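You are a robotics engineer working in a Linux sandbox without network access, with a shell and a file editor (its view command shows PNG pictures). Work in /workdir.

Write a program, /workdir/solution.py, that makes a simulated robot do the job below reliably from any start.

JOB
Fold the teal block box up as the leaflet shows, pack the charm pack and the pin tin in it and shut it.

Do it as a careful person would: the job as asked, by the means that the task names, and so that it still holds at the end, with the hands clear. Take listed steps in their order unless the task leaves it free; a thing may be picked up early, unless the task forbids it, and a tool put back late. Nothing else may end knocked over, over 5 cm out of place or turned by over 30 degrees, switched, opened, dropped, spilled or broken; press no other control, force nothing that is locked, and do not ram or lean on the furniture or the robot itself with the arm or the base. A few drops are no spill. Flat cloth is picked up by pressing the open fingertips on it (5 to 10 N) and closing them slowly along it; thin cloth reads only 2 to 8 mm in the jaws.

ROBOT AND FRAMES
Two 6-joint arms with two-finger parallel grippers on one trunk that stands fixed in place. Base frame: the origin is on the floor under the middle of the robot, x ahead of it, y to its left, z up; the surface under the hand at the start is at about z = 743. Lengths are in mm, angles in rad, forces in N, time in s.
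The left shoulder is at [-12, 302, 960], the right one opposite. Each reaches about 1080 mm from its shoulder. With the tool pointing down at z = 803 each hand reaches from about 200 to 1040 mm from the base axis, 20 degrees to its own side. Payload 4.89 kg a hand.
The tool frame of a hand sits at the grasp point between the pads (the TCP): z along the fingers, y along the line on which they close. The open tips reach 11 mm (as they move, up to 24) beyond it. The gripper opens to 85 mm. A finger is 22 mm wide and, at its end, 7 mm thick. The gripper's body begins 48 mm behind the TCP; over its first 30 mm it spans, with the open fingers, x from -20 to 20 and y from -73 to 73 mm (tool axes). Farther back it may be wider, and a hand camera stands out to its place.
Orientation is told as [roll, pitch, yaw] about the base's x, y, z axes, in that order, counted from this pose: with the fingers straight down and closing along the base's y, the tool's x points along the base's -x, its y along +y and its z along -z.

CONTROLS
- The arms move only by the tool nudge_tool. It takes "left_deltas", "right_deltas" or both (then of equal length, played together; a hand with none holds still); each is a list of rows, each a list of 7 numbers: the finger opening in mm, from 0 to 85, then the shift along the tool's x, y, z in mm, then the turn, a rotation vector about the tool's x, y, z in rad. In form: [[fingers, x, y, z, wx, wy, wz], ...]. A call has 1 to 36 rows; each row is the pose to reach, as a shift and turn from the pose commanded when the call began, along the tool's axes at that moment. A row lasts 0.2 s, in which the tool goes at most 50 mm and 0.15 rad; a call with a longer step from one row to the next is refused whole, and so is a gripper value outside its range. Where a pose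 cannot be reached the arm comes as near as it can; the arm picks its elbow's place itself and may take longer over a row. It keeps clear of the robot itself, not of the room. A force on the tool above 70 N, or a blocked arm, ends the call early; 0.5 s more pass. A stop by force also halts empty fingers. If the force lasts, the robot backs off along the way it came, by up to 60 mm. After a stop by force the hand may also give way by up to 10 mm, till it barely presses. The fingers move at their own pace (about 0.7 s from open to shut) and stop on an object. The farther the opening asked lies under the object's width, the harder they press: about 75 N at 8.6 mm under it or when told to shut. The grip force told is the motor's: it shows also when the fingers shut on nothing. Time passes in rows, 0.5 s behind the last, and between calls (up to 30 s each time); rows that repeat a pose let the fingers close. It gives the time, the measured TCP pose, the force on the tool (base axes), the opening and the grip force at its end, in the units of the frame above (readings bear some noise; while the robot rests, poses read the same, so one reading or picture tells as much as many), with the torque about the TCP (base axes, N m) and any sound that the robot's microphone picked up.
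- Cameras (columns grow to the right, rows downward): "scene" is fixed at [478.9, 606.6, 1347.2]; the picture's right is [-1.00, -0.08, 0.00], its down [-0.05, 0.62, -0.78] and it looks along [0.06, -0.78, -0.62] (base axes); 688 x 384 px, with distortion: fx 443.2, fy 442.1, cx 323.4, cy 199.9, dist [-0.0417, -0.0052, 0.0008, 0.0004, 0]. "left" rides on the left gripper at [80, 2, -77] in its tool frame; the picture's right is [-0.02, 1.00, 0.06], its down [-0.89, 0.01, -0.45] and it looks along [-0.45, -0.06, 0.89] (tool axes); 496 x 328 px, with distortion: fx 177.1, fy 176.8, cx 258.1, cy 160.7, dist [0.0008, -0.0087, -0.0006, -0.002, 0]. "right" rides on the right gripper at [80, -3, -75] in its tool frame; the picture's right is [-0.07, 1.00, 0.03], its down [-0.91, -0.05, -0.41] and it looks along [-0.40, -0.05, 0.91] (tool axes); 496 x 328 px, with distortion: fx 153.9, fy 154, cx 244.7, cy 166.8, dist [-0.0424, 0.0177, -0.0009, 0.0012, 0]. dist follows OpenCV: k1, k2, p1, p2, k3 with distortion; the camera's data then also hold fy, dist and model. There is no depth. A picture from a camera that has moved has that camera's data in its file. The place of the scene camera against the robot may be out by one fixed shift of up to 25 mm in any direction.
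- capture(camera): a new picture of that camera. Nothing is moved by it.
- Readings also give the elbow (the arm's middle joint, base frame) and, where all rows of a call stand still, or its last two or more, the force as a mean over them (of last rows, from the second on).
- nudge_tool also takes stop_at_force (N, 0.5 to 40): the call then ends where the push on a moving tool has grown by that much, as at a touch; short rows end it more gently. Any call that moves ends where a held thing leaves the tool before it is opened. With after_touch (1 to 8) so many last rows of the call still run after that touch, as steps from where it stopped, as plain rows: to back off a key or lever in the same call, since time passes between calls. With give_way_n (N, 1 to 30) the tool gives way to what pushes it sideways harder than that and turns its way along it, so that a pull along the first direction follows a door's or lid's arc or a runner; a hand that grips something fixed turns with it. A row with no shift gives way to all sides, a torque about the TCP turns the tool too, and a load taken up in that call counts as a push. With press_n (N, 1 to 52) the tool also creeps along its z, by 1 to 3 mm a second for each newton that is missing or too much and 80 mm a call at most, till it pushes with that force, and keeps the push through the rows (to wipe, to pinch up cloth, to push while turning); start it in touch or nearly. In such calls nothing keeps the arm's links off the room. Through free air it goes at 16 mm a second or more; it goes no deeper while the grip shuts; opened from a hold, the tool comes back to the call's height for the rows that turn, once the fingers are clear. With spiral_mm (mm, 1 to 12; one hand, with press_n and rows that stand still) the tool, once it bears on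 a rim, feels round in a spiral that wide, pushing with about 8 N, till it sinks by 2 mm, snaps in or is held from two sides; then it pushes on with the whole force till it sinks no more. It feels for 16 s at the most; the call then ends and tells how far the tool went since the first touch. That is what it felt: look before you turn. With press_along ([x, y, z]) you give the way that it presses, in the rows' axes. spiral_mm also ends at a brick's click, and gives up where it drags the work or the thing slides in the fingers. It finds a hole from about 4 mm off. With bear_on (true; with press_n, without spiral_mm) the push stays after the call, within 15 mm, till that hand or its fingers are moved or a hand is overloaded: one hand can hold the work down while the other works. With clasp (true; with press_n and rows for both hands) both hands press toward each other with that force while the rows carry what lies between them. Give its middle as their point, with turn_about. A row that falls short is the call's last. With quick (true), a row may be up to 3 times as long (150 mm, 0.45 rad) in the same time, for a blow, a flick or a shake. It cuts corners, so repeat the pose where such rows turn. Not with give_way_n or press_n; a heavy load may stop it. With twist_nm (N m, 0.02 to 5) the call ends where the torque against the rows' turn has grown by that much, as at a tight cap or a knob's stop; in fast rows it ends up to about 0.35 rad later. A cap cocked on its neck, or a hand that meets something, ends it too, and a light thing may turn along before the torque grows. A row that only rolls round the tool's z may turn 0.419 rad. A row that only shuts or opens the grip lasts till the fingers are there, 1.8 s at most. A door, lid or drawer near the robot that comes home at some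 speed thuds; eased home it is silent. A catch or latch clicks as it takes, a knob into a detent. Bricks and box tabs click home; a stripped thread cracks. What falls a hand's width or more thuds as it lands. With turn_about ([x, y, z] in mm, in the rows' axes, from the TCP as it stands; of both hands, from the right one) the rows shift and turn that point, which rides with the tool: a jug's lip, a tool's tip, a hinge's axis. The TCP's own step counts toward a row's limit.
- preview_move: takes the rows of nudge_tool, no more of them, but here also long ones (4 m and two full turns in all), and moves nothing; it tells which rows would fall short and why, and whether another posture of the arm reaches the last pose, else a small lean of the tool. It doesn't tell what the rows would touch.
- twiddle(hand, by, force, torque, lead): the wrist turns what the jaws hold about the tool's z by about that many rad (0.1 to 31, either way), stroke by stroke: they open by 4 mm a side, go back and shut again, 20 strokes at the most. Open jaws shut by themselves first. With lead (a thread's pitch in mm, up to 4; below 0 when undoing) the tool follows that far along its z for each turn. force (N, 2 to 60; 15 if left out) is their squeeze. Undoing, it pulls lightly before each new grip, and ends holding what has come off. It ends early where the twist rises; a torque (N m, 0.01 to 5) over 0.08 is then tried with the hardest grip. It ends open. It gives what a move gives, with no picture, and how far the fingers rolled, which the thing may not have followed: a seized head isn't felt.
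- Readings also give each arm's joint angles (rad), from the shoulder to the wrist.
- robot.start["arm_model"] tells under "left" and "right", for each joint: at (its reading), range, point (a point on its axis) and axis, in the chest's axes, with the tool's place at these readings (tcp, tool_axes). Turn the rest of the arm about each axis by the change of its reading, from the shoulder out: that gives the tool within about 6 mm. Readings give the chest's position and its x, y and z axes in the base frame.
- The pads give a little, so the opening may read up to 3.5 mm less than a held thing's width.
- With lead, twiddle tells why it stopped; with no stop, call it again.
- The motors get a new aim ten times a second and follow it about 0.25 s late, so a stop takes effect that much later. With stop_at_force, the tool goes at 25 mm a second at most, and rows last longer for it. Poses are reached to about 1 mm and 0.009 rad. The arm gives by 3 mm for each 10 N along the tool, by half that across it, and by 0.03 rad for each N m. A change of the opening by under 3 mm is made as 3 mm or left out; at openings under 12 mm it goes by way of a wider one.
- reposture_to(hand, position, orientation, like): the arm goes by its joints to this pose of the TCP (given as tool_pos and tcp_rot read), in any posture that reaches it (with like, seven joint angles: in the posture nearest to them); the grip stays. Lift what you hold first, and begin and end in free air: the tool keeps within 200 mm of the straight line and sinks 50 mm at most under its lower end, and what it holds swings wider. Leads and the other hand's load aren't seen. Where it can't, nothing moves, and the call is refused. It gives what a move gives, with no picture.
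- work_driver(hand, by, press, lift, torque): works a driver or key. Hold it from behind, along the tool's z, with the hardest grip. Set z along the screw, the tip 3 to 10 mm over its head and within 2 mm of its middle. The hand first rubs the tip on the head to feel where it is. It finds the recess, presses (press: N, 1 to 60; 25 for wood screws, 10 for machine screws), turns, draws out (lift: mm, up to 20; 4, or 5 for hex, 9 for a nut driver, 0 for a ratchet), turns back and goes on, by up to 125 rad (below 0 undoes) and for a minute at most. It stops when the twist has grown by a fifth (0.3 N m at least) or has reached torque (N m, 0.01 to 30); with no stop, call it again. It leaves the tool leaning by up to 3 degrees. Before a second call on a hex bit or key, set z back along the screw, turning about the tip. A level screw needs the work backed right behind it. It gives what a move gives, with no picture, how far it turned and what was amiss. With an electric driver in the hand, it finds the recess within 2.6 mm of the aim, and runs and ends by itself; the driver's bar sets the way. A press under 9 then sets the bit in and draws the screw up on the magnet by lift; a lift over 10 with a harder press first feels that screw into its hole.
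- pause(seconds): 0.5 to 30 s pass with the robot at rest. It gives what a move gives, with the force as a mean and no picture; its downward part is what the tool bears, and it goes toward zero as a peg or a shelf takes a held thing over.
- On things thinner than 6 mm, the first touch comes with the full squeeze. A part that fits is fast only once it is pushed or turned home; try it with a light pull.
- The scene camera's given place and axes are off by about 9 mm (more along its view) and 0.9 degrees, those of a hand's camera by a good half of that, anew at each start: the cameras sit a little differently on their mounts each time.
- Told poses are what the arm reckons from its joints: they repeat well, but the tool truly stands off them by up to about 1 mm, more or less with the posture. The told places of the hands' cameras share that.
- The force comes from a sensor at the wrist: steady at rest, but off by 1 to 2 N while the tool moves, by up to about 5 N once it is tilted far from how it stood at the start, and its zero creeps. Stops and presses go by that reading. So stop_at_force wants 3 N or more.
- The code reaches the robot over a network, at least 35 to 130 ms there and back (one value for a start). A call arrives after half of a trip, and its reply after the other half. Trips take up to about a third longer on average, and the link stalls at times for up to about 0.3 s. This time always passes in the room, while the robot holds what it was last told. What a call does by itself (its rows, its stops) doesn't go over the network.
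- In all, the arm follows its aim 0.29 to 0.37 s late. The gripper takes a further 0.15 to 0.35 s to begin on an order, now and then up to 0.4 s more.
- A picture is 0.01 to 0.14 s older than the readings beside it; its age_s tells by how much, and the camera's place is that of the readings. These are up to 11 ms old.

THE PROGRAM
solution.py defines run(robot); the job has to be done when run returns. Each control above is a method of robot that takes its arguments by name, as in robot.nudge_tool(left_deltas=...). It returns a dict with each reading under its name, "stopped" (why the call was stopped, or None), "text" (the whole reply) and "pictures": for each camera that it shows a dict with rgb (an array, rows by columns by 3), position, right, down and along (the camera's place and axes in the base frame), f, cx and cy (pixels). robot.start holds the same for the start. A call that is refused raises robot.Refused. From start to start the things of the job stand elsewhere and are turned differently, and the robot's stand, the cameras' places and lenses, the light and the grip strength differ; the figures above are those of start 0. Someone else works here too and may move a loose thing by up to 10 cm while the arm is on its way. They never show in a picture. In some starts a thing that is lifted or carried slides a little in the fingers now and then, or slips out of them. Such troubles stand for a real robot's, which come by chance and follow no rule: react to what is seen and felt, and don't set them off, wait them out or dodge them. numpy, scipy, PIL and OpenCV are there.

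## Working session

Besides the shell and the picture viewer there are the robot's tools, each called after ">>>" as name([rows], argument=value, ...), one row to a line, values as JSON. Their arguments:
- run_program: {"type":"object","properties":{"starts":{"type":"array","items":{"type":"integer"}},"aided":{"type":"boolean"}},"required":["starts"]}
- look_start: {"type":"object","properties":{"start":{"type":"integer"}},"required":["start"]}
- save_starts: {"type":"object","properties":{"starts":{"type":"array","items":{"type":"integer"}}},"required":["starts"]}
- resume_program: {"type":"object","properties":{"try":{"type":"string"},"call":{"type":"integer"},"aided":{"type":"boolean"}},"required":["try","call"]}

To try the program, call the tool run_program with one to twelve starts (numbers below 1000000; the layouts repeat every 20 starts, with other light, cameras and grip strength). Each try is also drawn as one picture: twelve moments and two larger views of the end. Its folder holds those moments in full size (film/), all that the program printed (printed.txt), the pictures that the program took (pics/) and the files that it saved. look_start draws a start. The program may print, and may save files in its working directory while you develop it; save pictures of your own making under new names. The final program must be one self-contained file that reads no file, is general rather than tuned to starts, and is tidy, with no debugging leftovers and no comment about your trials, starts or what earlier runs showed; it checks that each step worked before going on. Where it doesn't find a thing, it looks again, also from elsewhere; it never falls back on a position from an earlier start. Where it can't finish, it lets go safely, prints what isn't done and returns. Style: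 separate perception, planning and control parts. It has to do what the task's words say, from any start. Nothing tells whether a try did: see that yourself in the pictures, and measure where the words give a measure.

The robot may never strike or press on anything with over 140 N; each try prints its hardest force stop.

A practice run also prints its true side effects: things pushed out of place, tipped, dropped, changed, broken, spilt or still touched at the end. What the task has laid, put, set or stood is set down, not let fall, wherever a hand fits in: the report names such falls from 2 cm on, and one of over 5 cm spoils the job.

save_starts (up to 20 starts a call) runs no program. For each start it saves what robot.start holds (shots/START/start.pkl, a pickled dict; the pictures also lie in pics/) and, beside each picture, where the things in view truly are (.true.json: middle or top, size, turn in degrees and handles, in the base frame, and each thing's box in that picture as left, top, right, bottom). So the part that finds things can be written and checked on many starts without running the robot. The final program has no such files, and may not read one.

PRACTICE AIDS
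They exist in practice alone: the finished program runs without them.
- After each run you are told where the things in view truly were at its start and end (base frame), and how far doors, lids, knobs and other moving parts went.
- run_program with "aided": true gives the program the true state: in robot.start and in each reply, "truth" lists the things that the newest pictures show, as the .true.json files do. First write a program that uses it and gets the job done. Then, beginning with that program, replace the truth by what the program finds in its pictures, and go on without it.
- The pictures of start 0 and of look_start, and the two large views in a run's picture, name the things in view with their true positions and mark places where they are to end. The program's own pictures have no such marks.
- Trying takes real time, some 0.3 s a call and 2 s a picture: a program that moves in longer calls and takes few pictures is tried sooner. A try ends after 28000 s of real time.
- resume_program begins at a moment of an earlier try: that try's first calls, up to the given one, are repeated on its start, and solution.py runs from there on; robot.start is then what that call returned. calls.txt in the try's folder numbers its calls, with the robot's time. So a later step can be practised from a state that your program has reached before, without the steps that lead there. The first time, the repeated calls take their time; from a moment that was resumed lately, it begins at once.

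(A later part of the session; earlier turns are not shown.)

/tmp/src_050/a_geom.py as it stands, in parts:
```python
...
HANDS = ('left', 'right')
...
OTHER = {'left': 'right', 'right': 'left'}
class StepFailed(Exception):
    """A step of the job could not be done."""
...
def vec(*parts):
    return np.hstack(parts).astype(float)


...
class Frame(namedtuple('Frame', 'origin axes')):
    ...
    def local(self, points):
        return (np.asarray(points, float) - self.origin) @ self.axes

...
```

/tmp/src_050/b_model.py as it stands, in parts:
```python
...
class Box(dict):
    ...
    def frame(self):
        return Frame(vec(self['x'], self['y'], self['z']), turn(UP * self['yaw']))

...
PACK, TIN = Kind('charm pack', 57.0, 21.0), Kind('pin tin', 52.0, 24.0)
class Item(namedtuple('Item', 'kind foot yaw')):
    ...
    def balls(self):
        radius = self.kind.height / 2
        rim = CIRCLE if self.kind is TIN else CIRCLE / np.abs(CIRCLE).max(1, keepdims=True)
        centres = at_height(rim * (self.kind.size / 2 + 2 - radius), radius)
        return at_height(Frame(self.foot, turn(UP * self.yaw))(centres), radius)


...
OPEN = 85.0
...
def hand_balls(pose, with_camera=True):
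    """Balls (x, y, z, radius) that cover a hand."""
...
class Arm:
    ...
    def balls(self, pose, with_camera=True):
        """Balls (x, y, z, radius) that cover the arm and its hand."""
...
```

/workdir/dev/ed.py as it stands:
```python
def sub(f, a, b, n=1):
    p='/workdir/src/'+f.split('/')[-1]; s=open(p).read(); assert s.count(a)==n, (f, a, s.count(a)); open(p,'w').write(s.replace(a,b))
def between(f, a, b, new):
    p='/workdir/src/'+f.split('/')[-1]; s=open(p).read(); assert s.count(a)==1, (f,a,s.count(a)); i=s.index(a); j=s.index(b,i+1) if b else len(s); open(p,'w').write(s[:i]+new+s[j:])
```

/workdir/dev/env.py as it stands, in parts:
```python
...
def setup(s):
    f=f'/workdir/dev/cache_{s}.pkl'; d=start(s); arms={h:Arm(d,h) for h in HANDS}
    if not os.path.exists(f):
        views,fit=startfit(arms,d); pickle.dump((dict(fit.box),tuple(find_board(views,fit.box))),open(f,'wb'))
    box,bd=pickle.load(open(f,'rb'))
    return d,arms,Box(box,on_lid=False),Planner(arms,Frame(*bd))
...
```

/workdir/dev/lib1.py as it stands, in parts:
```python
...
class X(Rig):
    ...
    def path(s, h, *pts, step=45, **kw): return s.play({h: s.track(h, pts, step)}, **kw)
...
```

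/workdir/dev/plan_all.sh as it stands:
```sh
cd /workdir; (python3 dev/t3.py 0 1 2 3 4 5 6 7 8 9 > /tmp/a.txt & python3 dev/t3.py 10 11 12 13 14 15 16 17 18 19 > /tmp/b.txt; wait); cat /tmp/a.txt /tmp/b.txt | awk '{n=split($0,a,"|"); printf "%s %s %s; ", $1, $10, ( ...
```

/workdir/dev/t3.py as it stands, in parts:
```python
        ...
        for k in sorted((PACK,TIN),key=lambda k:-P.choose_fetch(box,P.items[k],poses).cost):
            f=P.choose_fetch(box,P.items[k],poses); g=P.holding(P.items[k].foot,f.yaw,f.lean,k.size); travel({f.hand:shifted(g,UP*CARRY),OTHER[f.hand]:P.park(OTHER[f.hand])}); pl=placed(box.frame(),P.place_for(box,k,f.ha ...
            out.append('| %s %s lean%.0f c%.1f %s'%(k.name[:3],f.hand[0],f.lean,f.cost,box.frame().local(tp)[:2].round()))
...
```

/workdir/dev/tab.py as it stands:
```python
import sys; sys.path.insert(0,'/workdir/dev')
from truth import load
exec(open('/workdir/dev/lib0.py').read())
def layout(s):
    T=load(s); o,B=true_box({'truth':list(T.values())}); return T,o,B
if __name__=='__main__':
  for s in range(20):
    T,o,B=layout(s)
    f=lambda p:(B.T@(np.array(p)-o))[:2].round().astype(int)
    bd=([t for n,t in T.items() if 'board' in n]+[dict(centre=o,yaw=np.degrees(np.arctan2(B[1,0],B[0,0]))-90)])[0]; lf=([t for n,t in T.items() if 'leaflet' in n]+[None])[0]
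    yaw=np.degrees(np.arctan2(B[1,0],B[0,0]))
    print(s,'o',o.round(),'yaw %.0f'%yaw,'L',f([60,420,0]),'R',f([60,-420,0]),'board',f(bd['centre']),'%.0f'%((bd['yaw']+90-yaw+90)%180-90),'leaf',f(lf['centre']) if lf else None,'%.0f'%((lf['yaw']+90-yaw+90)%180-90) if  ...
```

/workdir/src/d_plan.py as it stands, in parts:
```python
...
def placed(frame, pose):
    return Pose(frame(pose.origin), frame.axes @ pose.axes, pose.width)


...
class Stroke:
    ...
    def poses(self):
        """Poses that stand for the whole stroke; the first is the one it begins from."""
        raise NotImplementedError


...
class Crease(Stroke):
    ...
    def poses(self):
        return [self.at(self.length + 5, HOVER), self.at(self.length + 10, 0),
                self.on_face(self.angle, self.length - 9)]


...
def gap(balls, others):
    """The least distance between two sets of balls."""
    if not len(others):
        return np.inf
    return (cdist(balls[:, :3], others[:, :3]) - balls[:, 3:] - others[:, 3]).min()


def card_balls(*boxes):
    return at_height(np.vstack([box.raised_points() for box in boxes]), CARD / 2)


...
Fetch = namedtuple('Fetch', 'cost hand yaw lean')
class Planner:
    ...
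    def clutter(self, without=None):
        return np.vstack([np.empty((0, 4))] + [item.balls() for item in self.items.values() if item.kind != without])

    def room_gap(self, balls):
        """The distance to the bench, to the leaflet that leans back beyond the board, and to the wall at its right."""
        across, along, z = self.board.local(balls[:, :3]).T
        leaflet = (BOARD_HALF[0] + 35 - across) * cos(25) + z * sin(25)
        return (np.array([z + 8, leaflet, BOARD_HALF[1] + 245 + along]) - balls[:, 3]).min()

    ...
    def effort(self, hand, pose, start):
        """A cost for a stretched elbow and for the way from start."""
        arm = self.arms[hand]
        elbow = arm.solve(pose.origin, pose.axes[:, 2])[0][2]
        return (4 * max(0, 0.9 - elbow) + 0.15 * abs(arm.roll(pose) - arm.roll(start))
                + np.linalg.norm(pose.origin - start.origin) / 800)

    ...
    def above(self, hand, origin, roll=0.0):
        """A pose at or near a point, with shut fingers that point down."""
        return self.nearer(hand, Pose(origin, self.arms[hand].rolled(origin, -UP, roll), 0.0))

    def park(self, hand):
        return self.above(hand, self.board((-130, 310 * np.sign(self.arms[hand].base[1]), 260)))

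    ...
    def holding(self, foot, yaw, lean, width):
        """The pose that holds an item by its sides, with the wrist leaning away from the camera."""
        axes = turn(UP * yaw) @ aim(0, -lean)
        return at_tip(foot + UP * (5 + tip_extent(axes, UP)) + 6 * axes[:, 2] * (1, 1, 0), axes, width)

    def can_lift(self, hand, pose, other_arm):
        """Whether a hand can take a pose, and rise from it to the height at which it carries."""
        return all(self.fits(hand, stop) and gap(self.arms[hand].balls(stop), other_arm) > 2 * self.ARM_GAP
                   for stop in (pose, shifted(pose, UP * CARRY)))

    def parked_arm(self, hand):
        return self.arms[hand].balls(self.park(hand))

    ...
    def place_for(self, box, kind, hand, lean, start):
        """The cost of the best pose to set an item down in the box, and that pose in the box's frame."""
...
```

```bash
cd /workdir && sed -n 385,653p src/d_plan.py
```

```text
        return np.vstack([np.empty((0, 4))] + [item.balls() for item in self.items.values() if item.kind != without])

    def room_gap(self, balls):
        """The distance to the bench, to the leaflet that leans back beyond the board, and to the wall at its right."""
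        across, along, z = self.board.local(balls[:, :3]).T
        leaflet = (BOARD_HALF[0] + 35 - across) * cos(25) + z * sin(25)
        return (np.array([z + 8, leaflet, BOARD_HALF[1] + 245 + along]) - balls[:, 3]).min()

    def fits(self, hand, pose):
        return self.arms[hand].reaches(pose) and self.room_gap(self.arms[hand].balls(pose)) > 0

    def follows(self, hand, path, margin=1.0):
        """Whether an arm gets from pose to pose without running into a joint's stop."""
        arm = self.arms[hand]
        return (all(arm.reaches(pose, margin) for pose in path)
                and np.abs(np.diff([arm.roll(pose) for pose in path])).max() < np.pi)

    def effort(self, hand, pose, start):
        """A cost for a stretched elbow and for the way from start."""
        arm = self.arms[hand]
        elbow = arm.solve(pose.origin, pose.axes[:, 2])[0][2]
        return (4 * max(0, 0.9 - elbow) + 0.15 * abs(arm.roll(pose) - arm.roll(start))
                + np.linalg.norm(pose.origin - start.origin) / 800)

    def nearer(self, hand, pose):
        """The pose, drawn toward the middle of the arm's range as far as is needed."""
        offset = (pose.origin - self.arms[hand].base) * (1, 1, 0)
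        way = 550 * unit(offset) - offset
        options = (shifted(pose, way * share) for share in np.linspace(0, 1, 21))
        return next((option for option in options if self.fits(hand, option)), None)

    def above(self, hand, origin, roll=0.0):
        """A pose at or near a point, with shut fingers that point down."""
        return self.nearer(hand, Pose(origin, self.arms[hand].rolled(origin, -UP, roll), 0.0))

    def park(self, hand):
        return self.above(hand, self.board((-130, 310 * np.sign(self.arms[hand].base[1]), 260)))

    def lookouts(self, point, roll):
        """Poses to either side of a point, from which the hands' cameras see it."""
        return {hand: self.above(hand, point + self.board.axes @ (-20, 165 * np.sign(arm.base[1]), 180), roll)
                for hand, arm in self.arms.items()}

    def pin_poses(self, hand, frame, spots, start):
        """Ways for a hand to pin the card, as (cost, pose in the frame, balls)."""
        options = []
        for (rank, spot), toward, lean, twist in product(enumerate(spots), range(0, 360, 45), (18, 28, 38),
                                                         (0, -60, 60)):
            pin = standing_on(vec(spot, CARD), aim(toward + twist, *lean * heading(toward)))
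            pose = placed(frame, pin)
            if self.arms[hand].reaches(pose):
                options.append((0.1 * rank + (lean / 25) ** 2 + self.effort(hand, pose, start), pin, pose))
        return options

    def choose(self, box, strokes, poses, pinning):
        """The best hand and stroke, and a pin for the other hand (None where its present one will do)."""
        frame, box = box.frame(), box.changed({'on_lid': strokes[0].pins is LID_PINS})
        card = card_balls(box, *(box.changed(shape) for shape in strokes[0].shapes))
        options = []
        for stroke, hand in product(strokes, HANDS):
            path = [placed(frame, pose) for pose in stroke.poses()]
            if self.follows(hand, path):
                options.append((stroke.cost + max(self.effort(hand, pose, poses[hand]) for pose in path),
                                hand, stroke, path))
        best, pins = Plan(np.inf, None, None, None), {}
        for cost, hand, stroke, path in sorted(options, key=lambda option: option[0]):
            if cost >= best.cost:
                break
            other = OTHER[hand]
            swept = np.vstack([self.arms[hand].balls(pose) for pose in path])
            waiting = self.arms[hand].balls(path[0])
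            if stroke.presses:
                if not self.press_beside(hand, path[-1], frame, stroke.presses):
                    continue
                waiting = np.vstack([waiting, self.arms[hand].balls(path[-1])])
            cost += max(0, -self.room_gap(swept), -gap(swept, self.clutter())) / 4
            spot = frame.local(tip_of(poses[other]))
            if other == pinning and cdist([spot[:2]], stroke.pins).min() < 15:
                balls = self.arms[other].balls(poses[other])
                if gap(balls, swept) > self.ARM_GAP / 2 and gap(balls, card) > self.CARD_GAP / 2:
                    best = min(best, Plan(cost + (stroke.lever(spot) / self.LEVER) ** 2, hand, stroke, None),
                               key=lambda plan: plan.cost)
            if other not in pins:
                pins[other] = self.pin_poses(other, frame, stroke.pins, poses[other])
            for pin_cost, pin, pose in sorted(((pin_cost + (stroke.lever(tip_of(pin)) / self.LEVER) ** 2, pin, pose)
                                               for pin_cost, pin, pose in pins[other]), key=lambda option: option[0]):
                if cost + pin_cost >= best.cost:
                    break
                above = shifted(pose, UP * HOVER)
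                if (gap(np.vstack([hand_balls(pose), hand_balls(above)]), card) > self.CARD_GAP
                        and gap(self.arms[other].balls(pose), swept) > self.ARM_GAP
                        and gap(self.arms[other].balls(above), waiting) > self.ARM_GAP
                        and self.fits(other, pose) and self.fits(other, above)):
                    best = Plan(cost + pin_cost, hand, stroke, pin)
        if best.hand is None:
            raise StepFailed('no hand can reach it')
        return best

    def press_beside(self, hand, held, frame, spots):
        """A pose in which the other hand presses on one of the spots while this hand keeps a pose, or None."""
        balls, other, options = self.arms[hand].balls(held), OTHER[hand], []
        for spot, toward, lean in product(spots, range(0, 181, 30), (8, 18, 28, 36)):
            pose = placed(frame, standing_on(spot, aim(toward, *lean * heading(toward))))
            if np.linalg.norm(pose.origin - held.origin) > 75 and self.arms[other].reaches(pose):
                options.append(((lean / 25) ** 2 * (1 + sin(toward)) + self.effort(other, pose, pose), pose))
        for _, pose in sorted(options, key=lambda option: option[0]):
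            if all(gap(self.arms[other].balls(stop), balls) > self.ARM_GAP and self.fits(other, stop)
                   for stop in (pose, shifted(pose, UP * OVER_RIM))):
                return pose
        return None

    def choose_pushers(self, box):
        """The hand that works from behind the box, its LidPush, and the other hand's FlapTuck."""
        frame, options = box.frame(), []

        def possible(hand, strokes):
            for stroke in strokes:
                path = [placed(frame, pose) for pose in stroke.poses()]
                if self.follows(hand, path, margin=1.5):
                    cost = abs(stroke.across) / 25 + (stroke.tilt / 20) ** 2
                    yield cost + max(self.effort(hand, pose, pose) for pose in path), stroke, path

        tilts = (0, -15, 15, -28, 28, -40, 40)
        for hand, across in product(HANDS, (0, -20, 20, -40, 40)):
            backs = possible(hand, [LidPush(across, tilt) for tilt in tilts])
            fronts = possible(OTHER[hand], [FlapTuck(across, tilt, flip) for tilt, flip in product(tilts, (0, 180))])
            options += [(back[0] + front[0], hand, back, front) for back, front in product(backs, fronts)]
        for _, hand, (_, back, back_path), (_, front, front_path) in sorted(options, key=lambda option: option[0]):
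            pairs = [(self.arms[hand].balls(a), self.arms[OTHER[hand]].balls(b)) for a, b in zip(back_path, front_path)]
            if all(min(gap(a, b) - self.ARM_GAP / 2, self.room_gap(a), self.room_gap(b)) > 0 for a, b in pairs):
                return hand, back, front
        raise StepFailed('the hands cannot reach both ends of the box')

    def holding(self, foot, yaw, lean, width):
        """The pose that holds an item by its sides, with the wrist leaning away from the camera."""
        axes = turn(UP * yaw) @ aim(0, -lean)
        return at_tip(foot + UP * (5 + tip_extent(axes, UP)) + 6 * axes[:, 2] * (1, 1, 0), axes, width)

    def can_lift(self, hand, pose, other_arm):
        """Whether a hand can take a pose, and rise from it to the height at which it carries."""
        return all(self.fits(hand, stop) and gap(self.arms[hand].balls(stop), other_arm) > 2 * self.ARM_GAP
                   for stop in (pose, shifted(pose, UP * CARRY)))

    def parked_arm(self, hand):
        return self.arms[hand].balls(self.park(hand))

    def free_spots(self, box, kind):
        """Places (u, v) in the box that leave room for the other item, or that it has left."""
        spots = np.array([distance * heading(angle) for distance in (34, 28) for angle in range(0, 360, 90)])
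        for item in self.items.values():
            if item.kind != kind and box.holds(item.foot):
                room = np.minimum(np.abs(spots - box.frame().local(item.foot)[:2]).max(1), 68)
                return spots[room > room.max() - 1]
        return spots[:4]

    def place_for(self, box, kind, hand, lean, start):
        """The cost of the best pose to set an item down in the box, and that pose in the box's frame."""
        obstacles, other_arm = np.vstack([card_balls(box), self.clutter(kind)]), self.parked_arm(OTHER[hand])
        options = [(np.inf, None)]
        for spot, yaw in product(self.free_spots(box, kind), range(0, 360, 90 if kind is PACK else 30)):
            place = self.holding(vec(spot, CARD), yaw, lean, kind.size)
            pose = placed(box.frame(), place)
            if self.can_lift(hand, pose, other_arm):
                room = gap(hand_balls(pose._replace(width=kind.size + 12)), obstacles)
                if room > -4:
                    options.append((self.effort(hand, pose, start) + max(0, 8 - room) / 2 + abs(spot[0]) / 100, place))
        return min(options, key=lambda option: option[0])

    def choose_fetch(self, box, item, poses):
        """The best hand and hold to take an item and set it down in the box."""
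        obstacles = np.vstack([card_balls(box), self.clutter(item.kind)])
        yaws = item.yaw + np.arange(0, 360, 90 if item.kind is PACK else 10)
        best = Fetch(np.inf, None, None, None)
        for lean, hand in product((0, 12, 22, 32, 42), HANDS):
            grasps, other_arm = [(np.inf, None, None)], self.parked_arm(OTHER[hand])
            for yaw in yaws:
                pose = self.holding(item.foot, yaw, lean, item.kind.size)
                if lean / 10 < best.cost and self.can_lift(hand, pose, other_arm):
                    room = gap(hand_balls(pose._replace(width=OPEN)), obstacles)
                    grasps.append((lean / 10 + self.effort(hand, pose, poses[hand]) + max(0, 5 - room) / 2, yaw, pose))
            cost, yaw, grasp = min(grasps, key=lambda option: option[0])
            if cost < best.cost:
                cost += self.place_for(box, item.kind, hand, lean, grasp)[0]
                best = min(best, Fetch(cost, hand, yaw, lean), key=lambda fetch: fetch.cost)
        if best.hand is None:
            raise StepFailed('no hand can reach it')
        return best

    def glide(self, hand, start, goal, count=None):
        """Poses from start to goal, one to a row, that keep the last joint within its range."""
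        arm = self.arms[hand]
        rolls = arm.roll(start), arm.roll(goal)
        bearings = [arm.solve(pose.origin, pose.axes[:, 2])[0][0] for pose in (start, goal)]
        swing = np.hypot(abs(rolls[1] - rolls[0]) + abs(bearings[1] - bearings[0]),
                         np.linalg.norm(goal.axes[:, 2] - start.axes[:, 2]))
        count = count or int(max(np.linalg.norm(goal.origin - start.origin) / 40, swing / 0.13)) + 1
        path = []
        for share in np.arange(1, count) / count:
            origin = start.origin + share * (goal.origin - start.origin)
            along = unit(start.axes[:, 2] + share * (goal.axes[:, 2] - start.axes[:, 2]))
            path.append(Pose(origin, arm.rolled(origin, along, rolls[0] + share * (rolls[1] - rolls[0])), goal.width))
        return path + [goal]

    def is_clear(self, starts, tracks, card):
        """Whether tracks of equal length, played together from the starts, keep clear of everything."""
        balls = {hand: self.arms[hand].balls(starts[hand]) for hand in HANDS}
        ends = {**balls, **{hand: self.arms[hand].balls(track[-1]) for hand, track in tracks.items()}}

        def gaps(balls):
            return vec(gap(*balls.values()), [gap(balls[hand], card) for hand in tracks],
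                       [self.room_gap(balls[hand]) for hand in tracks])

        wanted = vec(self.ARM_GAP, [3 * self.CARD_GAP] * len(tracks), [0] * len(tracks))
        wanted = np.minimum(wanted, np.minimum(gaps(balls), gaps(ends)) - 2)
        for row in list(zip(*tracks.values()))[:-1]:
            for hand, pose in zip(tracks, row):
                if not self.arms[hand].reaches(pose, margin=0.5):
                    return False
                balls[hand] = self.arms[hand].balls(pose)
            if np.any(gaps(balls) < wanted):
                return False
        return True

    def route(self, hand, starts, goal, card):
        """A clear track for one hand while the other stands still, or None."""
        arm, start = self.arms[hand], starts[hand]
        if gap(arm.balls(goal), self.arms[OTHER[hand]].balls(starts[OTHER[hand]])) < 0:
            return None
        middle = (start.origin + goal.origin) / 2
        away = unit((middle - starts[OTHER[hand]].origin) * (1, 1, 0) + 1e-6)
        home = unit((self.park(hand).origin - middle) * (1, 1, 0) + 1e-6)
        detours = [[]]
        for distance, height, direction in product((0, 90, 180), (40, 130, 220), (away, home)):
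            by = distance * direction + height * UP
            detours += [[shifted(self.glide(hand, start, goal, 2)[0], by)], [shifted(start, by), shifted(goal, by)]]
        for detour in detours:
            stops = [start] + detour + [goal]
            if all(arm.reaches(pose) for pose in detour):
                track = [pose for a, b in zip(stops, stops[1:]) for pose in self.glide(hand, a, b)]
                if self.is_clear(starts, {hand: track}, card):
                    return track
        return None

    def routes(self, starts, goals, box):
        """Moves, each a track for one hand or both, that bring the hands to their goals."""
        if gap(*(self.arms[hand].balls(goals.get(hand, starts[hand])) for hand in HANDS)) < 0:
            raise StepFailed('the arms would be in the way of each other')
        card = card_balls(box)
        count = max(len(self.glide(hand, starts[hand], goal)) for hand, goal in goals.items())
        together = {hand: self.glide(hand, starts[hand], goal, count) for hand, goal in goals.items()}
        if self.is_clear(starts, together, card):
            return [together]
        orders = [list(goals.items())]
        if len(goals) > 1:
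            orders.append(orders[0][::-1])
            orders += [[(order[1][0], self.park(order[1][0]))] + order for order in orders]
        for order in orders:
            moves, poses = [], dict(starts)
            for hand, goal in order:
                track = self.route(hand, poses, goal, card)
                if track is None:
                    break
                moves.append({hand: track})
                poses[hand] = goal
            else:
                return moves
        raise StepFailed('there is no clear way for the arms')
```

```bash
cd /workdir && cat src/f_job.py
```

```text
# ---------------------------------------------------------------------------------- the job

BENCH = vec(600, 0, 750)
TRIES = 3
OPEN_LIDS = ([{'back': back, 'lid': lid, 'flap': 55} for back, lid in product(range(8, 70, 12), range(1, 50, 12))]
             + [{'back': 85, 'lid': lid} for lid in range(55, 90, 8)])
SPRUNG_WALL = {'front': 48, 'top': 44, 'inner': 30}
FRONT_WALLS = [{'front': front, 'top': top, 'inner': inner}
               for (front, top), inner in product(((0, 0), (42, 10), (50, 44)), range(0, 80, 12))]
LIFTS = ((15, -2.0), (19, 0.8), (23, -4.0))    # the push, and the fingers' height where the card overhangs the board


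class Job:
    """The steps of the job, with what is known of the box as they go."""

    def __init__(self, robot):
        self.rig = Rig(robot)
        self.box = Box.flat(*BENCH, 0)
        self.planner = Planner(self.rig.arms, Frame(BENCH, np.eye(3)))
        self.doubts = ()    # other shapes that the box may have been left in by the step at hand
        self.pinning = None
        self.packed = []

    def steps(self):
        sides = ((-1, 'left'), (1, 'right'))
        yield 'find the blank', self.survey
        for su, side in sides:
            yield f'fold up the {side} side', partial(self.fold_side, su)
        for (sv, end), (su, side) in product(((1, 'back'), (-1, 'front')), sides):
            yield f'fold in the {side} {end} ear', partial(self.fold_ear, ('ear', su, sv))
        yield 'roll the front wall over and lock it', self.roll_front_wall
        yield 'fold up the back wall', self.fold_back_wall
        for su, side in sides:
            yield f'fold the {side} wing of the lid', partial(self.fold_wing, su)
        yield 'fold the flap of the lid', partial(self.fold_flap, 100, 55)
        yield 'pack the first of the two items', self.pack_next
        yield 'pack the second item', self.pack_next
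        yield 'shut the box', self.shut

    # ------------------------------------------------------------------ looking

    def survey(self):
        """Finds the blank, the board and its height, and how the cameras sit on their mounts."""
        views = self.rig.views()
        box = find_box(views, Box.flat(*BENCH, 0), 550, range(0, 360, 3))
        if box is None:
            self.travel(self.planner.lookouts(BENCH + 120 * UP, 0))
            raise StepFailed('the blank is not seen')
        self.box = fit_box(views, box, dict(x=20, y=20, z=10, yaw=5), TOLD_MOUNTS, WIDE_RADII).box
        self.planner.board = find_board(views, self.box)
        views = []
        for roll in (-1.5, 1.5):
            self.travel(self.planner.lookouts(self.box.frame()((0, 70, 0)), roll))
            views += self.rig.views()
        fit = fit_box(views, self.box, dict(x=10, y=10, z=8, yaw=3), TOLD_MOUNTS, WIDE_RADII)
        if fit.match < 0.8:
            raise StepFailed('the pictures of the blank do not agree')
        self.box = fit.box
        self.box = fit.box.changed({'z': self.feel_bottom() - CARD})
        self.box, self.rig.mounts, _ = fit_box(views, self.box, dict(x=5, y=5, yaw=2), TOLD_MOUNTS, WIDE_RADII)
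        self.planner.board = find_board(views, self.box)
        for kind in (PACK, TIN):
            self.look_for(kind, views, self.planner.board.origin, BOARD_REACH)

    def feel_bottom(self):
        """The height of the card in the middle of the bottom."""
        middle = self.box.frame()((0, 0, CARD + tip_length(0)))
        hand = min(HANDS, key=lambda hand: np.linalg.norm(self.rig.arms[hand].base - middle))
        hover = self.planner.above(hand, middle + UP * HOVER, 0.5)
        self.travel({hand: hover, OTHER[hand]: self.planner.park(OTHER[hand])})
        self.rig.move(hand, [shifted(hover, UP * (12 - HOVER))] * 2, step=25)
        touched = self.rig.feel(hand, [shifted(hover, UP * (-12 - HOVER))], 3, step=1.5)
        height = tip_of(self.rig.aims[hand])[2]
        self.rig.rise(hand, HOVER)
        if not touched:
            raise StepFailed('the blank is not felt')
        return height

    def observe(self, expected=None):
        """Updates the box from new pictures. It should have the expected angles now, but may have others."""
        views = self.rig.views()
        self.box = self.box.changed(expected or {})
        fit = track_box(views, self.box, self.rig.mounts, self.doubts)
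        if fit.match < 0.45:
            raise StepFailed('the box does not look as it should')
        self.box = fit.box
        return views

    def look_for(self, kind, views, middle, reach):
        self.planner.items.pop(kind, None)
        item = find_item(views, kind, middle, reach)
        if item:
            self.planner.items[kind] = item
        return item

    def locate(self, kind):
        """Where an item was last seen, or else where it is found from a few lookouts."""
        board = self.planner.board
        for along in (0, -220, 220):
            if kind not in self.planner.items:
                self.travel(self.planner.lookouts(board((0, along, 60)), 0))
                self.look_for(kind, self.rig.views(), board.origin, BOARD_REACH)
        if kind not in self.planner.items:
            raise StepFailed(f'the {kind.name} is not seen')
        return self.planner.items[kind]

    # ------------------------------------------------------------------ moving about the box

    def in_room(self, poses):
        return [placed(self.box.frame(), pose) for pose in poses]

    def move(self, hand, poses, step=40.0):
        self.rig.move(hand, self.in_room(poses), step)

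    def feel(self, hand, poses, force, step=5.0):
        return self.rig.feel(hand, self.in_room(poses), force, step)

    def tip(self, hand):
        return self.box.frame().local(tip_of(self.rig.pose(hand)))

    def force(self, hand):
        return self.rig.force(hand) @ self.box.frame().axes

    def travel(self, goals):
        for tracks in self.planner.routes(self.rig.aims, goals, self.box):
            self.rig.move_hands({hand: track + track[-1:] for hand, track in tracks.items()})
            self.rig.check_arrival(tracks)

    def approach(self, goals):
        """Brings the hands to poses in the box's frame. Gives whether the box has stayed in its place."""
        before = self.box.frame()
        self.travel({hand: placed(before, pose) for hand, pose in goals.items()})
        self.observe()
        return all(np.linalg.norm(self.box.frame()(pose.origin) - before(pose.origin)) < 15 for pose in goals.values())

    def get_ready(self, strokes):
        """Brings one hand over the start of the best stroke and pins the card with the other."""
        for _ in range(TRIES):
            _, hand, stroke, pin = self.planner.choose(self.box, strokes, self.rig.aims, self.pinning)
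            if pin is None:
                self.travel({hand: self.in_room(stroke.poses())[0]})
                return hand, stroke
            self.unpin()
            if self.approach({hand: stroke.poses()[0], OTHER[hand]: shifted(pin, UP * HOVER)}):
                self.pin(OTHER[hand], pin)
                return hand, stroke
        raise StepFailed('the box keeps moving')

    def pin(self, hand, pose):
        self.move(hand, [shifted(pose, UP * 3)], step=22)
        self.pinning, self.box['on_lid'] = hand, tip_of(pose)[1] > BACK_V
        if self.rig.bear_down(hand, 44) < 18:
            raise StepFailed('the card is not pinned')

    def unpin(self):
        hand, self.pinning, self.box['on_lid'] = self.pinning, None, False
        if hand:
            self.rig.rise(hand, HOVER + 15)

    def withdraw(self):
        """Sets down what the hands hold, and takes them up off the box."""
        self.pinning, self.box['on_lid'] = None, False
        for hand in HANDS:
            if self.rig.is_gripping(hand):
                self.rig.set_down(hand, 250)
            self.rig.rise(hand, max(10, HOVER + 10 - self.tip(hand)[2]))
        if self.doubts:
            self.observe()

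    # ------------------------------------------------------------------ folding

    def press_on_edge(self, hand, stroke, pose_at, force):
        """Moves the fingers' back against a panel's edge till it pushes back. Gives how deep they then aim."""
        free, depth, push = self.force(hand), -1.5, 0.0
        while push < force - 2 and depth < force * 0.7:
            depth += min(4, (force - push) * 0.35)
            self.move(hand, [pose_at(depth)], step=4)
            push = (self.force(hand) - free) @ stroke.outward
        return depth

    def lift_edge(self, hand, stroke):
        """Drags a flat panel's edge up by friction, so far that it will stay ajar."""
        for force, height in LIFTS:
            self.move(hand, [stroke.at(stroke.length + 6, 4)] * 2, step=25)
            free = self.force(hand)
            if self.feel(hand, [stroke.at(stroke.length + 6, -3.5)], 3, step=1):
                height = self.tip(hand)[2] - stroke.floor
            else:
                self.move(hand, [stroke.at(stroke.length + 6, height)])
            depth = self.press_on_edge(hand, stroke, partial(stroke.lifting, height, 0), force)
            self.move(hand, [stroke.lifting(height, 28, depth), stroke.lifting(height, 46, depth - 1)])
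            if (self.force(hand) - free) @ stroke.outward > 3:
                return
            self.move(hand, [stroke.at(stroke.length + 11, 35), stroke.poses()[0]])
            self.observe()
        raise StepFailed('the edge of the card does not come up')

    def crease(self, strokes, force, expected):
        """Folds a panel over and lets it spring back. Gives the angle at which it rests."""
        hand, stroke = self.get_ready(strokes)
        before = {name: self.box[name] for name in expected}
        self.doubts = [expected] + [{**before, stroke.panel: angle} for angle in range(0, 70, 10)]
        if self.box[stroke.panel] < 18:
            self.lift_edge(hand, stroke)
        first = np.clip(self.box[stroke.panel], 16, 50)
        self.move(hand, [stroke.at(stroke.length + 11, 35)] * 2 + [stroke.carrying(first, -6)] * 2, step=25)
        depth = self.press_on_edge(hand, stroke, partial(stroke.carrying, first), 13)
        self.move(hand, stroke.fold(first, depth), step=12)
        if force:
            self.rig.press_down(hand, force)
        self.move(hand, stroke.ease() + stroke.poses()[:1] * 2)
        self.rig.resync(hand)
        self.observe(expected)
        return self.box[stroke.panel]

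    def fold_side(self, su):
        strokes = crease_strokes(('side', su), SIDE_EDGE - SIDE_U, 168, (0, -22, 22, -42, 42, -65, 65))
        if self.crease(strokes, 40, {('side', su): 85, ('ear', su, 1): -36, ('ear', su, -1): -36}) < 68:
            raise StepFailed('the side does not stand up')

    def fold_wing(self, su):
        if self.crease(crease_strokes(('wing', su), WING_EDGE - WING_U, 185, (255, 215)), 14, {('wing', su): 95}) < 80:
            raise StepFailed('the wing does not stand up')

    def fold_flap(self, angle, rest):
        if self.crease(crease_strokes('flap', FLAP_EDGE - FLAP_V, angle, (0, -35, 35)), 0, {'flap': rest}) < 0.7 * rest:
            raise StepFailed('the flap does not stand up')

    def fold_ear(self, panel):
        hand, stroke = self.get_ready(ear_strokes(panel, self.box))
        self.doubts = [{panel: angle} for angle in range(-40, 91, 10)]
        self.move(hand, stroke.sweep(), step=25)
        self.rig.set_width(hand, stroke.GAP)
        self.rig.set_width(hand, stroke.WIDTH)
        self.move(hand, stroke.leave() + stroke.leave()[-1:], step=20)
        self.observe({panel: 90})
        if self.box[panel] < 60:
            raise StepFailed('the ear still stands out')

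    def roll_front_wall(self):
        if self.box['front'] < 30:
            self.crease_front_wall()
        hand, stroke = self.get_ready(roll_strokes())
        if self.box['front'] < 30:
            raise StepFailed('the front wall does not come up')
        self.rig.sounds = ''
        self.move(hand, stroke.poses()[1:3], step=15)
        self.move(hand, stroke.rolling(), step=6)
        self.rig.set_width(hand, 4.0)
        self.box = self.box.changed(TRAY)
        try:
            self.press_tabs_home(hand, stroke)
        finally:
            self.rig.set_width(hand, 24.0)
        self.rig.rise(OTHER[hand], OVER_RIM + 15)
        self.rig.set_width(hand, stroke.WIDTH)
        self.rig.move_hands({each: [shifted(self.rig.aims[each], UP * CARRY)] * 2 for each in HANDS}, step=25)
        if 'click' not in self.rig.sounds:
            self.box = self.box.changed({**SPRUNG_WALL, 'inner': 66})
            raise StepFailed('the tabs do not click home')
        self.doubts = ()
        self.observe()

    def crease_front_wall(self):
        """Stands the wall up and presses its top flat, then lets both spring back."""
        hand, stroke = self.get_ready(raise_strokes())
        self.doubts = FRONT_WALLS
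        if self.box['top'] + self.box['inner'] < 18:
            self.lift_edge(hand, stroke.opener)
            self.move(hand, stroke.opening(), step=25)
        self.move(hand, stroke.get_under(), step=25)
        self.move(hand, stroke.raising(), step=12)
        self.move(hand, stroke.flattening(), step=6)
        self.rig.press_down(hand, 34)
        self.rig.rise(hand, 30)
        self.move(hand, stroke.letting_go(), step=25)
        self.box = self.box.changed(SPRUNG_WALL)
        self.unpin()

    def press_tabs_home(self, hand, stroke):
        """The other hand bears on the wall's top; the tabs sink into their slots as this hand lets go."""
        self.unpin()
        press = self.planner.press_beside(hand, self.rig.aims[hand], self.box.frame(), stroke.presses)
        if not press:
            raise StepFailed('no hand can press on the front wall')
        self.travel({OTHER[hand]: shifted(press, UP * OVER_RIM)})
        self.rig.move(OTHER[hand], [shifted(press, UP * 6)], step=20)
        self.rig.bear_down(OTHER[hand], 36)

    def fold_back_wall(self):
        """Swings the back wall up by the lid's flap, and lays the lid down again for its wings."""
        if self.box['flap'] < 20:
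            self.fold_flap(56, 28)
        hand, stroke = self.get_ready(swing_strokes())
        self.doubts = [{'back': angle} for angle in range(1, 50, 6)]
        self.move(hand, [stroke.astride(35), stroke.astride(0)], step=20)
        self.rig.set_width(hand, 0.0)
        if not self.rig.is_gripping(hand):
            raise StepFailed('the flap is not between the fingers')
        self.move(hand, stroke.swing(), step=32)
        self.move(hand, stroke.swing()[::-1], step=32)
        self.rig.set_width(hand, stroke.WIDTH)
        self.move(hand, [stroke.astride(35), shifted(stroke.astride(35), UP * 80)], step=25)
        self.observe({'back': 7, 'flap': 35})

    # ------------------------------------------------------------------ packing

    def pack_next(self):
        """Packs the item that is harder to reach, since it has the lesser choice of places in the box."""
        self.unpin()
        items = [self.locate(kind) for kind in (PACK, TIN) if kind not in self.packed]
        kind = max(items, key=lambda item: self.planner.choose_fetch(self.box, item, self.rig.aims).cost).kind
        hand, lean, grasp = self.reach_for(kind)
        self.pick_up(hand, kind, grasp)
        self.put_in(hand, kind, lean)
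        self.packed.append(kind)

    def reach_for(self, kind):
        """Brings an open hand over an item. Gives the hand, its lean and the pose for the grasp."""
        for _ in range(TRIES):
            item = self.locate(kind)
            _, hand, yaw, lean = self.planner.choose_fetch(self.box, item, self.rig.aims)
            grasp = self.planner.holding(item.foot, yaw, lean, kind.size)
            self.travel({hand: shifted(grasp, UP * CARRY)._replace(width=OPEN), OTHER[hand]: self.planner.park(OTHER[hand])})
            seen = self.look_for(kind, self.rig.views(), item.foot, 140)
            if seen and np.linalg.norm(seen.foot - item.foot) < 12:
                yaw += (seen.yaw - item.yaw + 45) % 90 - 45
                return hand, lean, self.planner.holding(seen.foot, yaw, lean, kind.size)._replace(width=OPEN)
        raise StepFailed(f'the {kind.name} keeps moving')

    def pick_up(self, hand, kind, grasp):
        self.rig.move(hand, [shifted(grasp, UP * 28)] * 2, step=25)
        self.rig.feel(hand, [shifted(grasp, UP * -22)], 4, step=4)
        if self.rig.aims[hand].origin[2] > grasp.origin[2]:
            raise StepFailed(f'the fingers do not get down beside the {kind.name}')
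        self.rig.rise(hand, tip_length(kind.size) - tip_length(OPEN) + 4)
        self.rig.grip_lightly(hand, kind.size)
        self.rig.move(hand, [shifted(self.rig.aims[hand], UP * CARRY)], step=20)
        if not self.rig.is_gripping(hand):
            raise StepFailed(f'the {kind.name} is not in the fingers')

    def put_in(self, hand, kind, lean):
        for _ in range(TRIES):
            place = self.planner.place_for(self.box, kind, hand, lean, self.rig.aims[hand])[1]
            if place and self.approach({hand: shifted(place, UP * CARRY)._replace(width=self.rig.aims[hand].width)}):
                break
        else:
            raise StepFailed('the hand does not get over the box')
        self.move(hand, [shifted(place, UP * 18)._replace(width=self.rig.aims[hand].width)] * 2, step=15)
        self.rig.set_down(hand, 30)
        self.rig.rise(hand, CARRY + 20)
        seen = self.look_for(kind, self.observe(), self.box.frame()(UP * CARD), 160)
        if not (seen and self.box.holds(seen.foot)):
            raise StepFailed(f'the {kind.name} is not seen in the box')

    # ------------------------------------------------------------------ shutting

    def shut(self):
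        for _ in range(TRIES):
            rear, push, tuck = self.planner.choose_pushers(self.box)
            fore = OTHER[rear]
            if self.approach({rear: push.poses()[0], fore: tuck.poses()[0]}):
                break
        else:
            raise StepFailed('the box keeps moving')
        self.doubts = OPEN_LIDS
        self.bring_lid_over(rear, push, fore, tuck)
        self.tuck_flap_in(rear, push, fore, tuck)
        self.move(fore, [tuck.on_top(79)], step=5)
        self.feel(fore, [tuck.on_top(RIM - 12)], 10, step=4)
        self.move(rear, [push.behind_wall(20), push.behind_wall(30, HOVER + 20)])
        self.rig.rise(fore, HOVER)
        self.travel(self.planner.lookouts(self.box.frame().origin, 0))
        self.observe({'back': 88, 'lid': 94, 'flap': 88})
        if self.box['back'] + self.box['lid'] < 176:
            raise StepFailed('the lid does not stay down')

    def bring_lid_over(self, rear, push, fore, tuck):
        self.move(fore, [tuck.before_wall(12), tuck.before_wall(1)], step=20)
        self.move(rear, [push.behind_flap(45), push.behind_flap(14)], step=25)
        self.move(rear, [push.on_lid(*angles) for angles in push.ARC], step=18)
        self.move(fore, [tuck.before_wall(42), tuck.poses()[3]])
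        self.move(rear, [push.on_lid(90, 60), push.on_lid(90, push.AJAR)], step=8)
        self.observe({'back': 90, 'lid': push.AJAR})
        if self.box['back'] + self.box['lid'] < 150:
            raise StepFailed('the lid has not come over')

    def tuck_flap_in(self, rear, push, fore, tuck):
        self.move(fore, [tuck.astride(push.AJAR, 62, 22)], step=20)
        self.move(fore, [tuck.astride(push.AJAR, 62)], step=6)
        self.move(rear, [push.on_lid(90, 55), push.behind_wall(35, 100), push.behind_wall(35), push.behind_wall(10)])
        self.move(rear, [push.behind_wall(0)], step=5)
        for flap in (116, 128, 138):
            self.move(fore, tuck.bending(flap), step=3)
            if not self.feel(fore, tuck.lowering(flap), 8, step=3):
                return
        raise StepFailed('the flap does not go in behind the front wall')


def attempt(job, step):
    """Does a step, anew if need be. Gives why it failed, or None."""
    job.doubts = ()
    for _ in range(TRIES):
        try:
            return step()
        except StepFailed as failure:
            reason = failure
        with suppress(StepFailed):
            job.withdraw()
    return reason


def run(robot):
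    job = Job(robot)
    steps = list(job.steps())
    for index, (name, step) in enumerate(steps):
        reason = attempt(job, step)
        if reason:
            print(f'Could not {name}: {reason}.')
            print('Not done: ' + '; '.join(name for name, _ in steps[index:]) + '.')
            return
    print('The box is folded, packed and shut.')
```

```bash
cd /workdir && cat > /tmp/t.py <<'E'
exec(open('/workdir/dev/env.py').read())
for s in (10,13,3,9):
    d,arms,box,P=setup(s); T,o,B=layout(s)
    print(s,'box',P.board.local(box.frame().origin).round(),round(box['yaw']),[ (k.name,P.board.local(vec(T[k.name]['centre'])).round()) for k in (PACK,TIN)], 'board',P.board.origin.round(),P.board.axes[:,0].round(2))
    for p in ((-130,310,260),(-130,420,300),(-250,450,340),(0,480,340),(-300,420,300),(-350,400,300)):
        r=[]
        for h in HANDS:
            q=P.above(h,P.board((p[0],p[1]*np.sign(arms[h].base[1]),p[2])))
            r.append(None if q is None else (P.board.local(q.origin).round().tolist(), round(P.room_gap(arms[h].balls(q)))))
        print('   ',p,r)
E
python3 /tmp/t.py; grep -n "Fetch" src/*.py
```

```text
10 box [0. 0. 0.] 37 [('charm pack', array([-139., -256.,    9.])), ('pin tin', array([ -54., -366.,   11.]))] board [730. 188. 753.] [0.8 0.5 0. ]
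    (-130, 310, 260) [([-130.0, 310.0, 260.0], 153), ([-130.0, -310.0, 260.0], 153)]
    (-130, 420, 300) [([-130.0, 420.0, 300.0], 153), ([-130.0, -420.0, 300.0], 75)]
    (-250, 450, 340) [([-250.0, 450.0, 340.0], 153), ([-250.0, -450.0, 340.0], 65)]
    (0, 480, 340) [([-0.0, 480.0, 340.0], 153), ([-131.0, -432.0, 340.0], 65)]
    (-300, 420, 300) [([-300.0, 420.0, 300.0], 153), ([-300.0, -420.0, 300.0], 96)]
    (-350, 400, 300) [([-350.0, 400.0, 300.0], 153), ([-350.0, -400.0, 300.0], 120)]
13 box [-27. -47.   0.] 32 [('charm pack', array([  28., -319.,    7.])), ('pin tin', array([ 119., -319.,   10.]))] board [733. 177. 755.] [0.8 0.6 0. ]
    (-130, 310, 260) [([-130.0, 310.0, 260.0], 151), ([-130.0, -310.0, 260.0], 151)]
    (-130, 420, 300) [([-130.0, 420.0, 300.0], 151), ([-130.0, -420.0, 300.0], 88)]
    (-250, 450, 340) [([-250.0, 450.0, 340.0], 151), ([-250.0, -450.0, 340.0], 78)]
    (0, 480, 340) [([-0.0, 480.0, 340.0], 151), ([-158.0, -409.0, 340.0], 100)]
    (-300, 420, 300) [([-300.0, 420.0, 300.0], 151), ([-300.0, -420.0, 300.0], 111)]
    (-350, 400, 300) [([-350.0, 400.0, 300.0], 151), ([-350.0, -400.0, 300.0], 136)]
3 box [-34.  25.   0.] 38 [('charm pack', array([-103., -245.,   10.])), ('pin tin', array([ 114., -301.,   13.]))] board [713. 245. 750.] [0.8 0.6 0. ]
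    (-130, 310, 260) [([-130.0, 310.0, 260.0], 156), ([-130.0, -310.0, 260.0], 156)]
    (-130, 420, 300) [([-130.0, 420.0, 300.0], 156), ([-130.0, -420.0, 300.0], 75)]
    (-250, 450, 340) [([-250.0, 450.0, 340.0], 156), ([-250.0, -450.0, 340.0], 63)]
    (0, 480, 340) [([-0.0, 480.0, 340.0], 156), ([-163.0, -420.0, 340.0], 78)]
    (-300, 420, 300) [([-300.0, 420.0, 300.0], 156), ([-300.0, -420.0, 300.0], 94)]
    (-350, 400, 300) [([-350.0, 400.0, 300.0], 156), ([-350.0, -400.0, 300.0], 118)]
9 box [ 0. -6.  0.] 19 [('charm pack', array([   6., -355.,    8.])), ('pin tin', array([-111., -358.,   10.]))] board [454. -25. 745.] [ 1. -0.  0.]
    (-130, 310, 260) [([-130.0, 310.0, 260.0], 161), ([-130.0, -310.0, 260.0], 139)]
    (-130, 420, 300) [([-130.0, 420.0, 300.0], 161), ([-130.0, -420.0, 300.0], 94)]
    (-250, 450, 340) [([-250.0, 450.0, 340.0], 161), ([-250.0, -450.0, 340.0], 104)]
    (0, 480, 340) [([0.0, 480.0, 340.0], 161), ([-0.0, -480.0, 340.0], 22)]
    (-300, 420, 300) [([-300.0, 420.0, 300.0], 161), ([-300.0, -420.0, 300.0], 131)]
    (-350, 400, 300) [([-350.0, 400.0, 300.0], 161), ([-350.0, -400.0, 300.0], 154)]
src/d_plan.py:372:Fetch = namedtuple('Fetch', 'cost hand yaw lean')
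src/d_plan.py:557:        best = Fetch(np.inf, None, None, None)
src/d_plan.py:568:                best = min(best, Fetch(cost, hand, yaw, lean), key=lambda fetch: fetch.cost)
```

```bash
cd /workdir && cat > /tmp/e.py <<'E'
import sys; sys.path.insert(0,'dev')
from ed import *
D='src/d_plan.py'; F='src/f_job.py'
sub(D,"'cost hand yaw lean')","'cost hand yaw lean aside')")
sub(D,'''    def park(self, hand):
        return self.above(hand, self.board((-130, 310 * np.sign(self.arms[hand].base[1]), 260)))
''','''    def park(self, hand, far=False):
        across, along, z = (-280, 420, 300) if far else (-130, 310, 260)
        return self.above(hand, self.board((across, along * np.sign(self.arms[hand].base[1]), z)))
''')
sub(D,'''    def parked_arm(self, hand):
        return self.arms[hand].balls(self.park(hand))

''','')
sub(D,'''    def place_for(self, box, kind, hand, lean, start):
        """The cost of the best pose to set an item down in the box, and that pose in the box's frame."""
        obstacles, other_arm = np.vstack([card_balls(box), self.clutter(kind)]), self.parked_arm(OTHER[hand])
''','''    def place_for(self, box, kind, hand, lean, poses):
        """The cost of the best pose to set an item down in the box, and that pose in the box's frame."""
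        obstacles = np.vstack([card_balls(box), self.clutter(kind)])
        start, other_arm = poses[hand], self.arms[OTHER[hand]].balls(poses[OTHER[hand]])
''')
between(D,'''        """The best hand and hold to take an item and set it down in the box."""''','''        if best.hand is None:
            raise StepFailed('no hand can reach it')
        return best

    def glide''','''        """The best hand and hold to take an item and set it down in the box, and where the other hand waits."""
        obstacles = np.vstack([card_balls(box), self.clutter(item.kind)])
        yaws = item.yaw + np.arange(0, 360, 90 if item.kind is PACK else 10)
        best = Fetch(np.inf, None, None, None, None)
        for lean, hand, far in product((0, 12, 22, 32, 42), HANDS, (False, True)):
            aside, least = self.park(OTHER[hand], far), lean / 10 + far / 2
            if aside is None or least >= best.cost:
                continue
            grasps, other_arm = [(np.inf, None, None)], self.arms[OTHER[hand]].balls(aside)
            for yaw in yaws:
                pose = self.holding(item.foot, yaw, lean, item.kind.size)
                if self.can_lift(hand, pose, other_arm):
                    room = gap(hand_balls(pose._replace(width=OPEN)), obstacles)
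                    grasps.append((least + self.effort(hand, pose, poses[hand]) + max(0, 5 - room) / 2, yaw, pose))
            cost, yaw, grasp = min(grasps, key=lambda option: option[0])
            if cost < best.cost:
                cost += self.place_for(box, item.kind, hand, lean, {hand: grasp, OTHER[hand]: aside})[0]
                best = min(best, Fetch(cost, hand, yaw, lean, aside), key=lambda fetch: fetch.cost)
''')
sub(F,"_, hand, yaw, lean = self.planner.choose_fetch","_, hand, yaw, lean, aside = self.planner.choose_fetch")
sub(F,"._replace(width=OPEN), OTHER[hand]: self.planner.park(OTHER[hand])})","._replace(width=OPEN), OTHER[hand]: aside})")
sub(F,"self.planner.place_for(self.box, kind, hand, lean, self.rig.aims[hand])[1]","self.planner.place_for(self.box, kind, hand, lean, self.rig.aims)[1]")
sub('dev/t3.py',"OTHER[f.hand]:P.park(OTHER[f.hand])}); pl=placed(box.frame(),P.place_for(box,k,f.hand,f.lean,g)[1])","OTHER[f.hand]:f.aside}); pl=placed(box.frame(),P.place_for(box,k,f.hand,f.lean,poses)[1])")
E
cat dev/ed.py; python3 /tmp/e.py && sed -n 548,578p src/d_plan.py && python3 dev/t3.py 10 13
```

```text
def sub(f, a, b, n=1):
    p='/workdir/src/'+f.split('/')[-1]; s=open(p).read(); assert s.count(a)==n, (f, a, s.count(a)); open(p,'w').write(s.replace(a,b))
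def between(f, a, b, new):
    p='/workdir/src/'+f.split('/')[-1]; s=open(p).read(); assert s.count(a)==1, (f,a,s.count(a)); i=s.index(a); j=s.index(b,i+1) if b else len(s); open(p,'w').write(s[:i]+new+s[j:])Traceback (most recent call last):
  File "/tmp/e.py", line 49, in <module>
    sub('dev/t3.py',"OTHER[f.hand]:P.park(OTHER[f.hand])}); pl=placed(box.frame(),P.place_for(box,k,f.hand,f.lean,g)[1])","OTHER[f.hand]:f.aside}); pl=placed(box.frame(),P.place_for(box,k,f.hand,f.lean,poses)[1])")
    ~~~^^^^^^^^^^^^^^^^^^^^^^^^^^^^^^^^^^^^^^^^^^^^^^^^^^^^^^^^^^^^^^^^^^^^^^^^^^^^^^^^^^^^^^^^^^^^^^^^^^^^^^^^^^^^^^^^^^^^^^^^^^^^^^^^^^^^^^^^^^^^^^^^^^^^^^^^^^^^^^^^^^^^^^^^^^^^^^^^^^^^^^^^^^^^^^^^^^^^^^^^^^^^^^^
  File "/workdir/dev/ed.py", line 2, in sub
    p='/workdir/src/'+f.split('/')[-1]; s=open(p).read(); assert s.count(a)==n, (f, a, s.count(a)); open(p,'w').write(s.replace(a,b))
                                          ~~~~^^^
FileNotFoundError: [Errno 2] No such file or directory: '/workdir/src/t3.py'
```

```bash
cd /workdir && python3 - <<'E'
p='dev/t3.py'; s=open(p).read()
a="OTHER[f.hand]:P.park(OTHER[f.hand])}); pl=placed(box.frame(),P.place_for(box,k,f.hand,f.lean,g)[1])"
assert a in s
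open(p,'w').write(s.replace(a,"OTHER[f.hand]:f.aside}); pl=placed(box.frame(),P.place_for(box,k,f.hand,f.lean,poses)[1])"))
E
time bash dev/plan_all.sh; grep -h "^1[03] \|^[39] " /tmp/a.txt /tmp/b.txt | cut -d'|' -f2-
```

```text
0 R*0/13  l 0 0 0 2.6s 1.1s; 1 R*0/13  l 0 0 0 2.4s 1.2s; 2 R*0/13  l 0 0 0 2.1s 1.3s; 3 R*0/6  l 0 0 -15 1.4s 1.4s; 4 R*0/13  l 0 0 0 1.2s 1.0s; 5 R0/13  l 0 0 0 1.6s 1.0s; 6 R*0/12  l 0 0 -15 1.2s 1.6s; 7 R*8/6  l 0 15 -28 1.1s 1.5s; 8 L0/13  r 0 0 0 2.7s 1.5s; 9 R*0/13  l 0 28 0 2.5s 1.4s; 10 R*2/6  l 0 0 -15 1.3s 1.5s; 11 R*0/13  l 0 0 0 2.5s 1.9s; 12 R*0/13  l 0 15 0 2.7s 1.4s; 13 R*0/15  l 0 0 -15 1.2s 1.2s; 14 R*0/13  l 0 0 0 2.4s 1.3s; 15 R*0/13  l 0 0 0 2.4s 1.5s; 16 R*8/26  l 0 15 -28 1.4s 1.4s; 17 R*0/13  l 0 0 0 1.2s 1.2s; 18 R*0/14  l 0 15 0 2.1s 1.3s; 19 R*0/13  l 0 0 0 1.3s 1.1s; 
 pin l lean32 c5.5 [  2. -37.] | cha l lean0 c1.3 [ 0. 34.] | l 0 0 -15 1.4s 1.4s
 pin r lean12 c2.1 [ -1. -35.] | cha r lean0 c1.0 [ 0. 34.] | l 0 28 0 2.5s 1.4s
 pin r lean0 c2.3 [-34.   0.] | cha l lean0 c2.7 [34. -0.] | l 0 0 -15 1.3s 1.5s
 cha l lean42 c8.6 [  0. -38.] | pin l lean42 c11.0 [-3. 32.] | l 0 0 -15 1.2s 1.2s
real	2m13.748s
user	4m14.608s
sys	0m1.216s
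```

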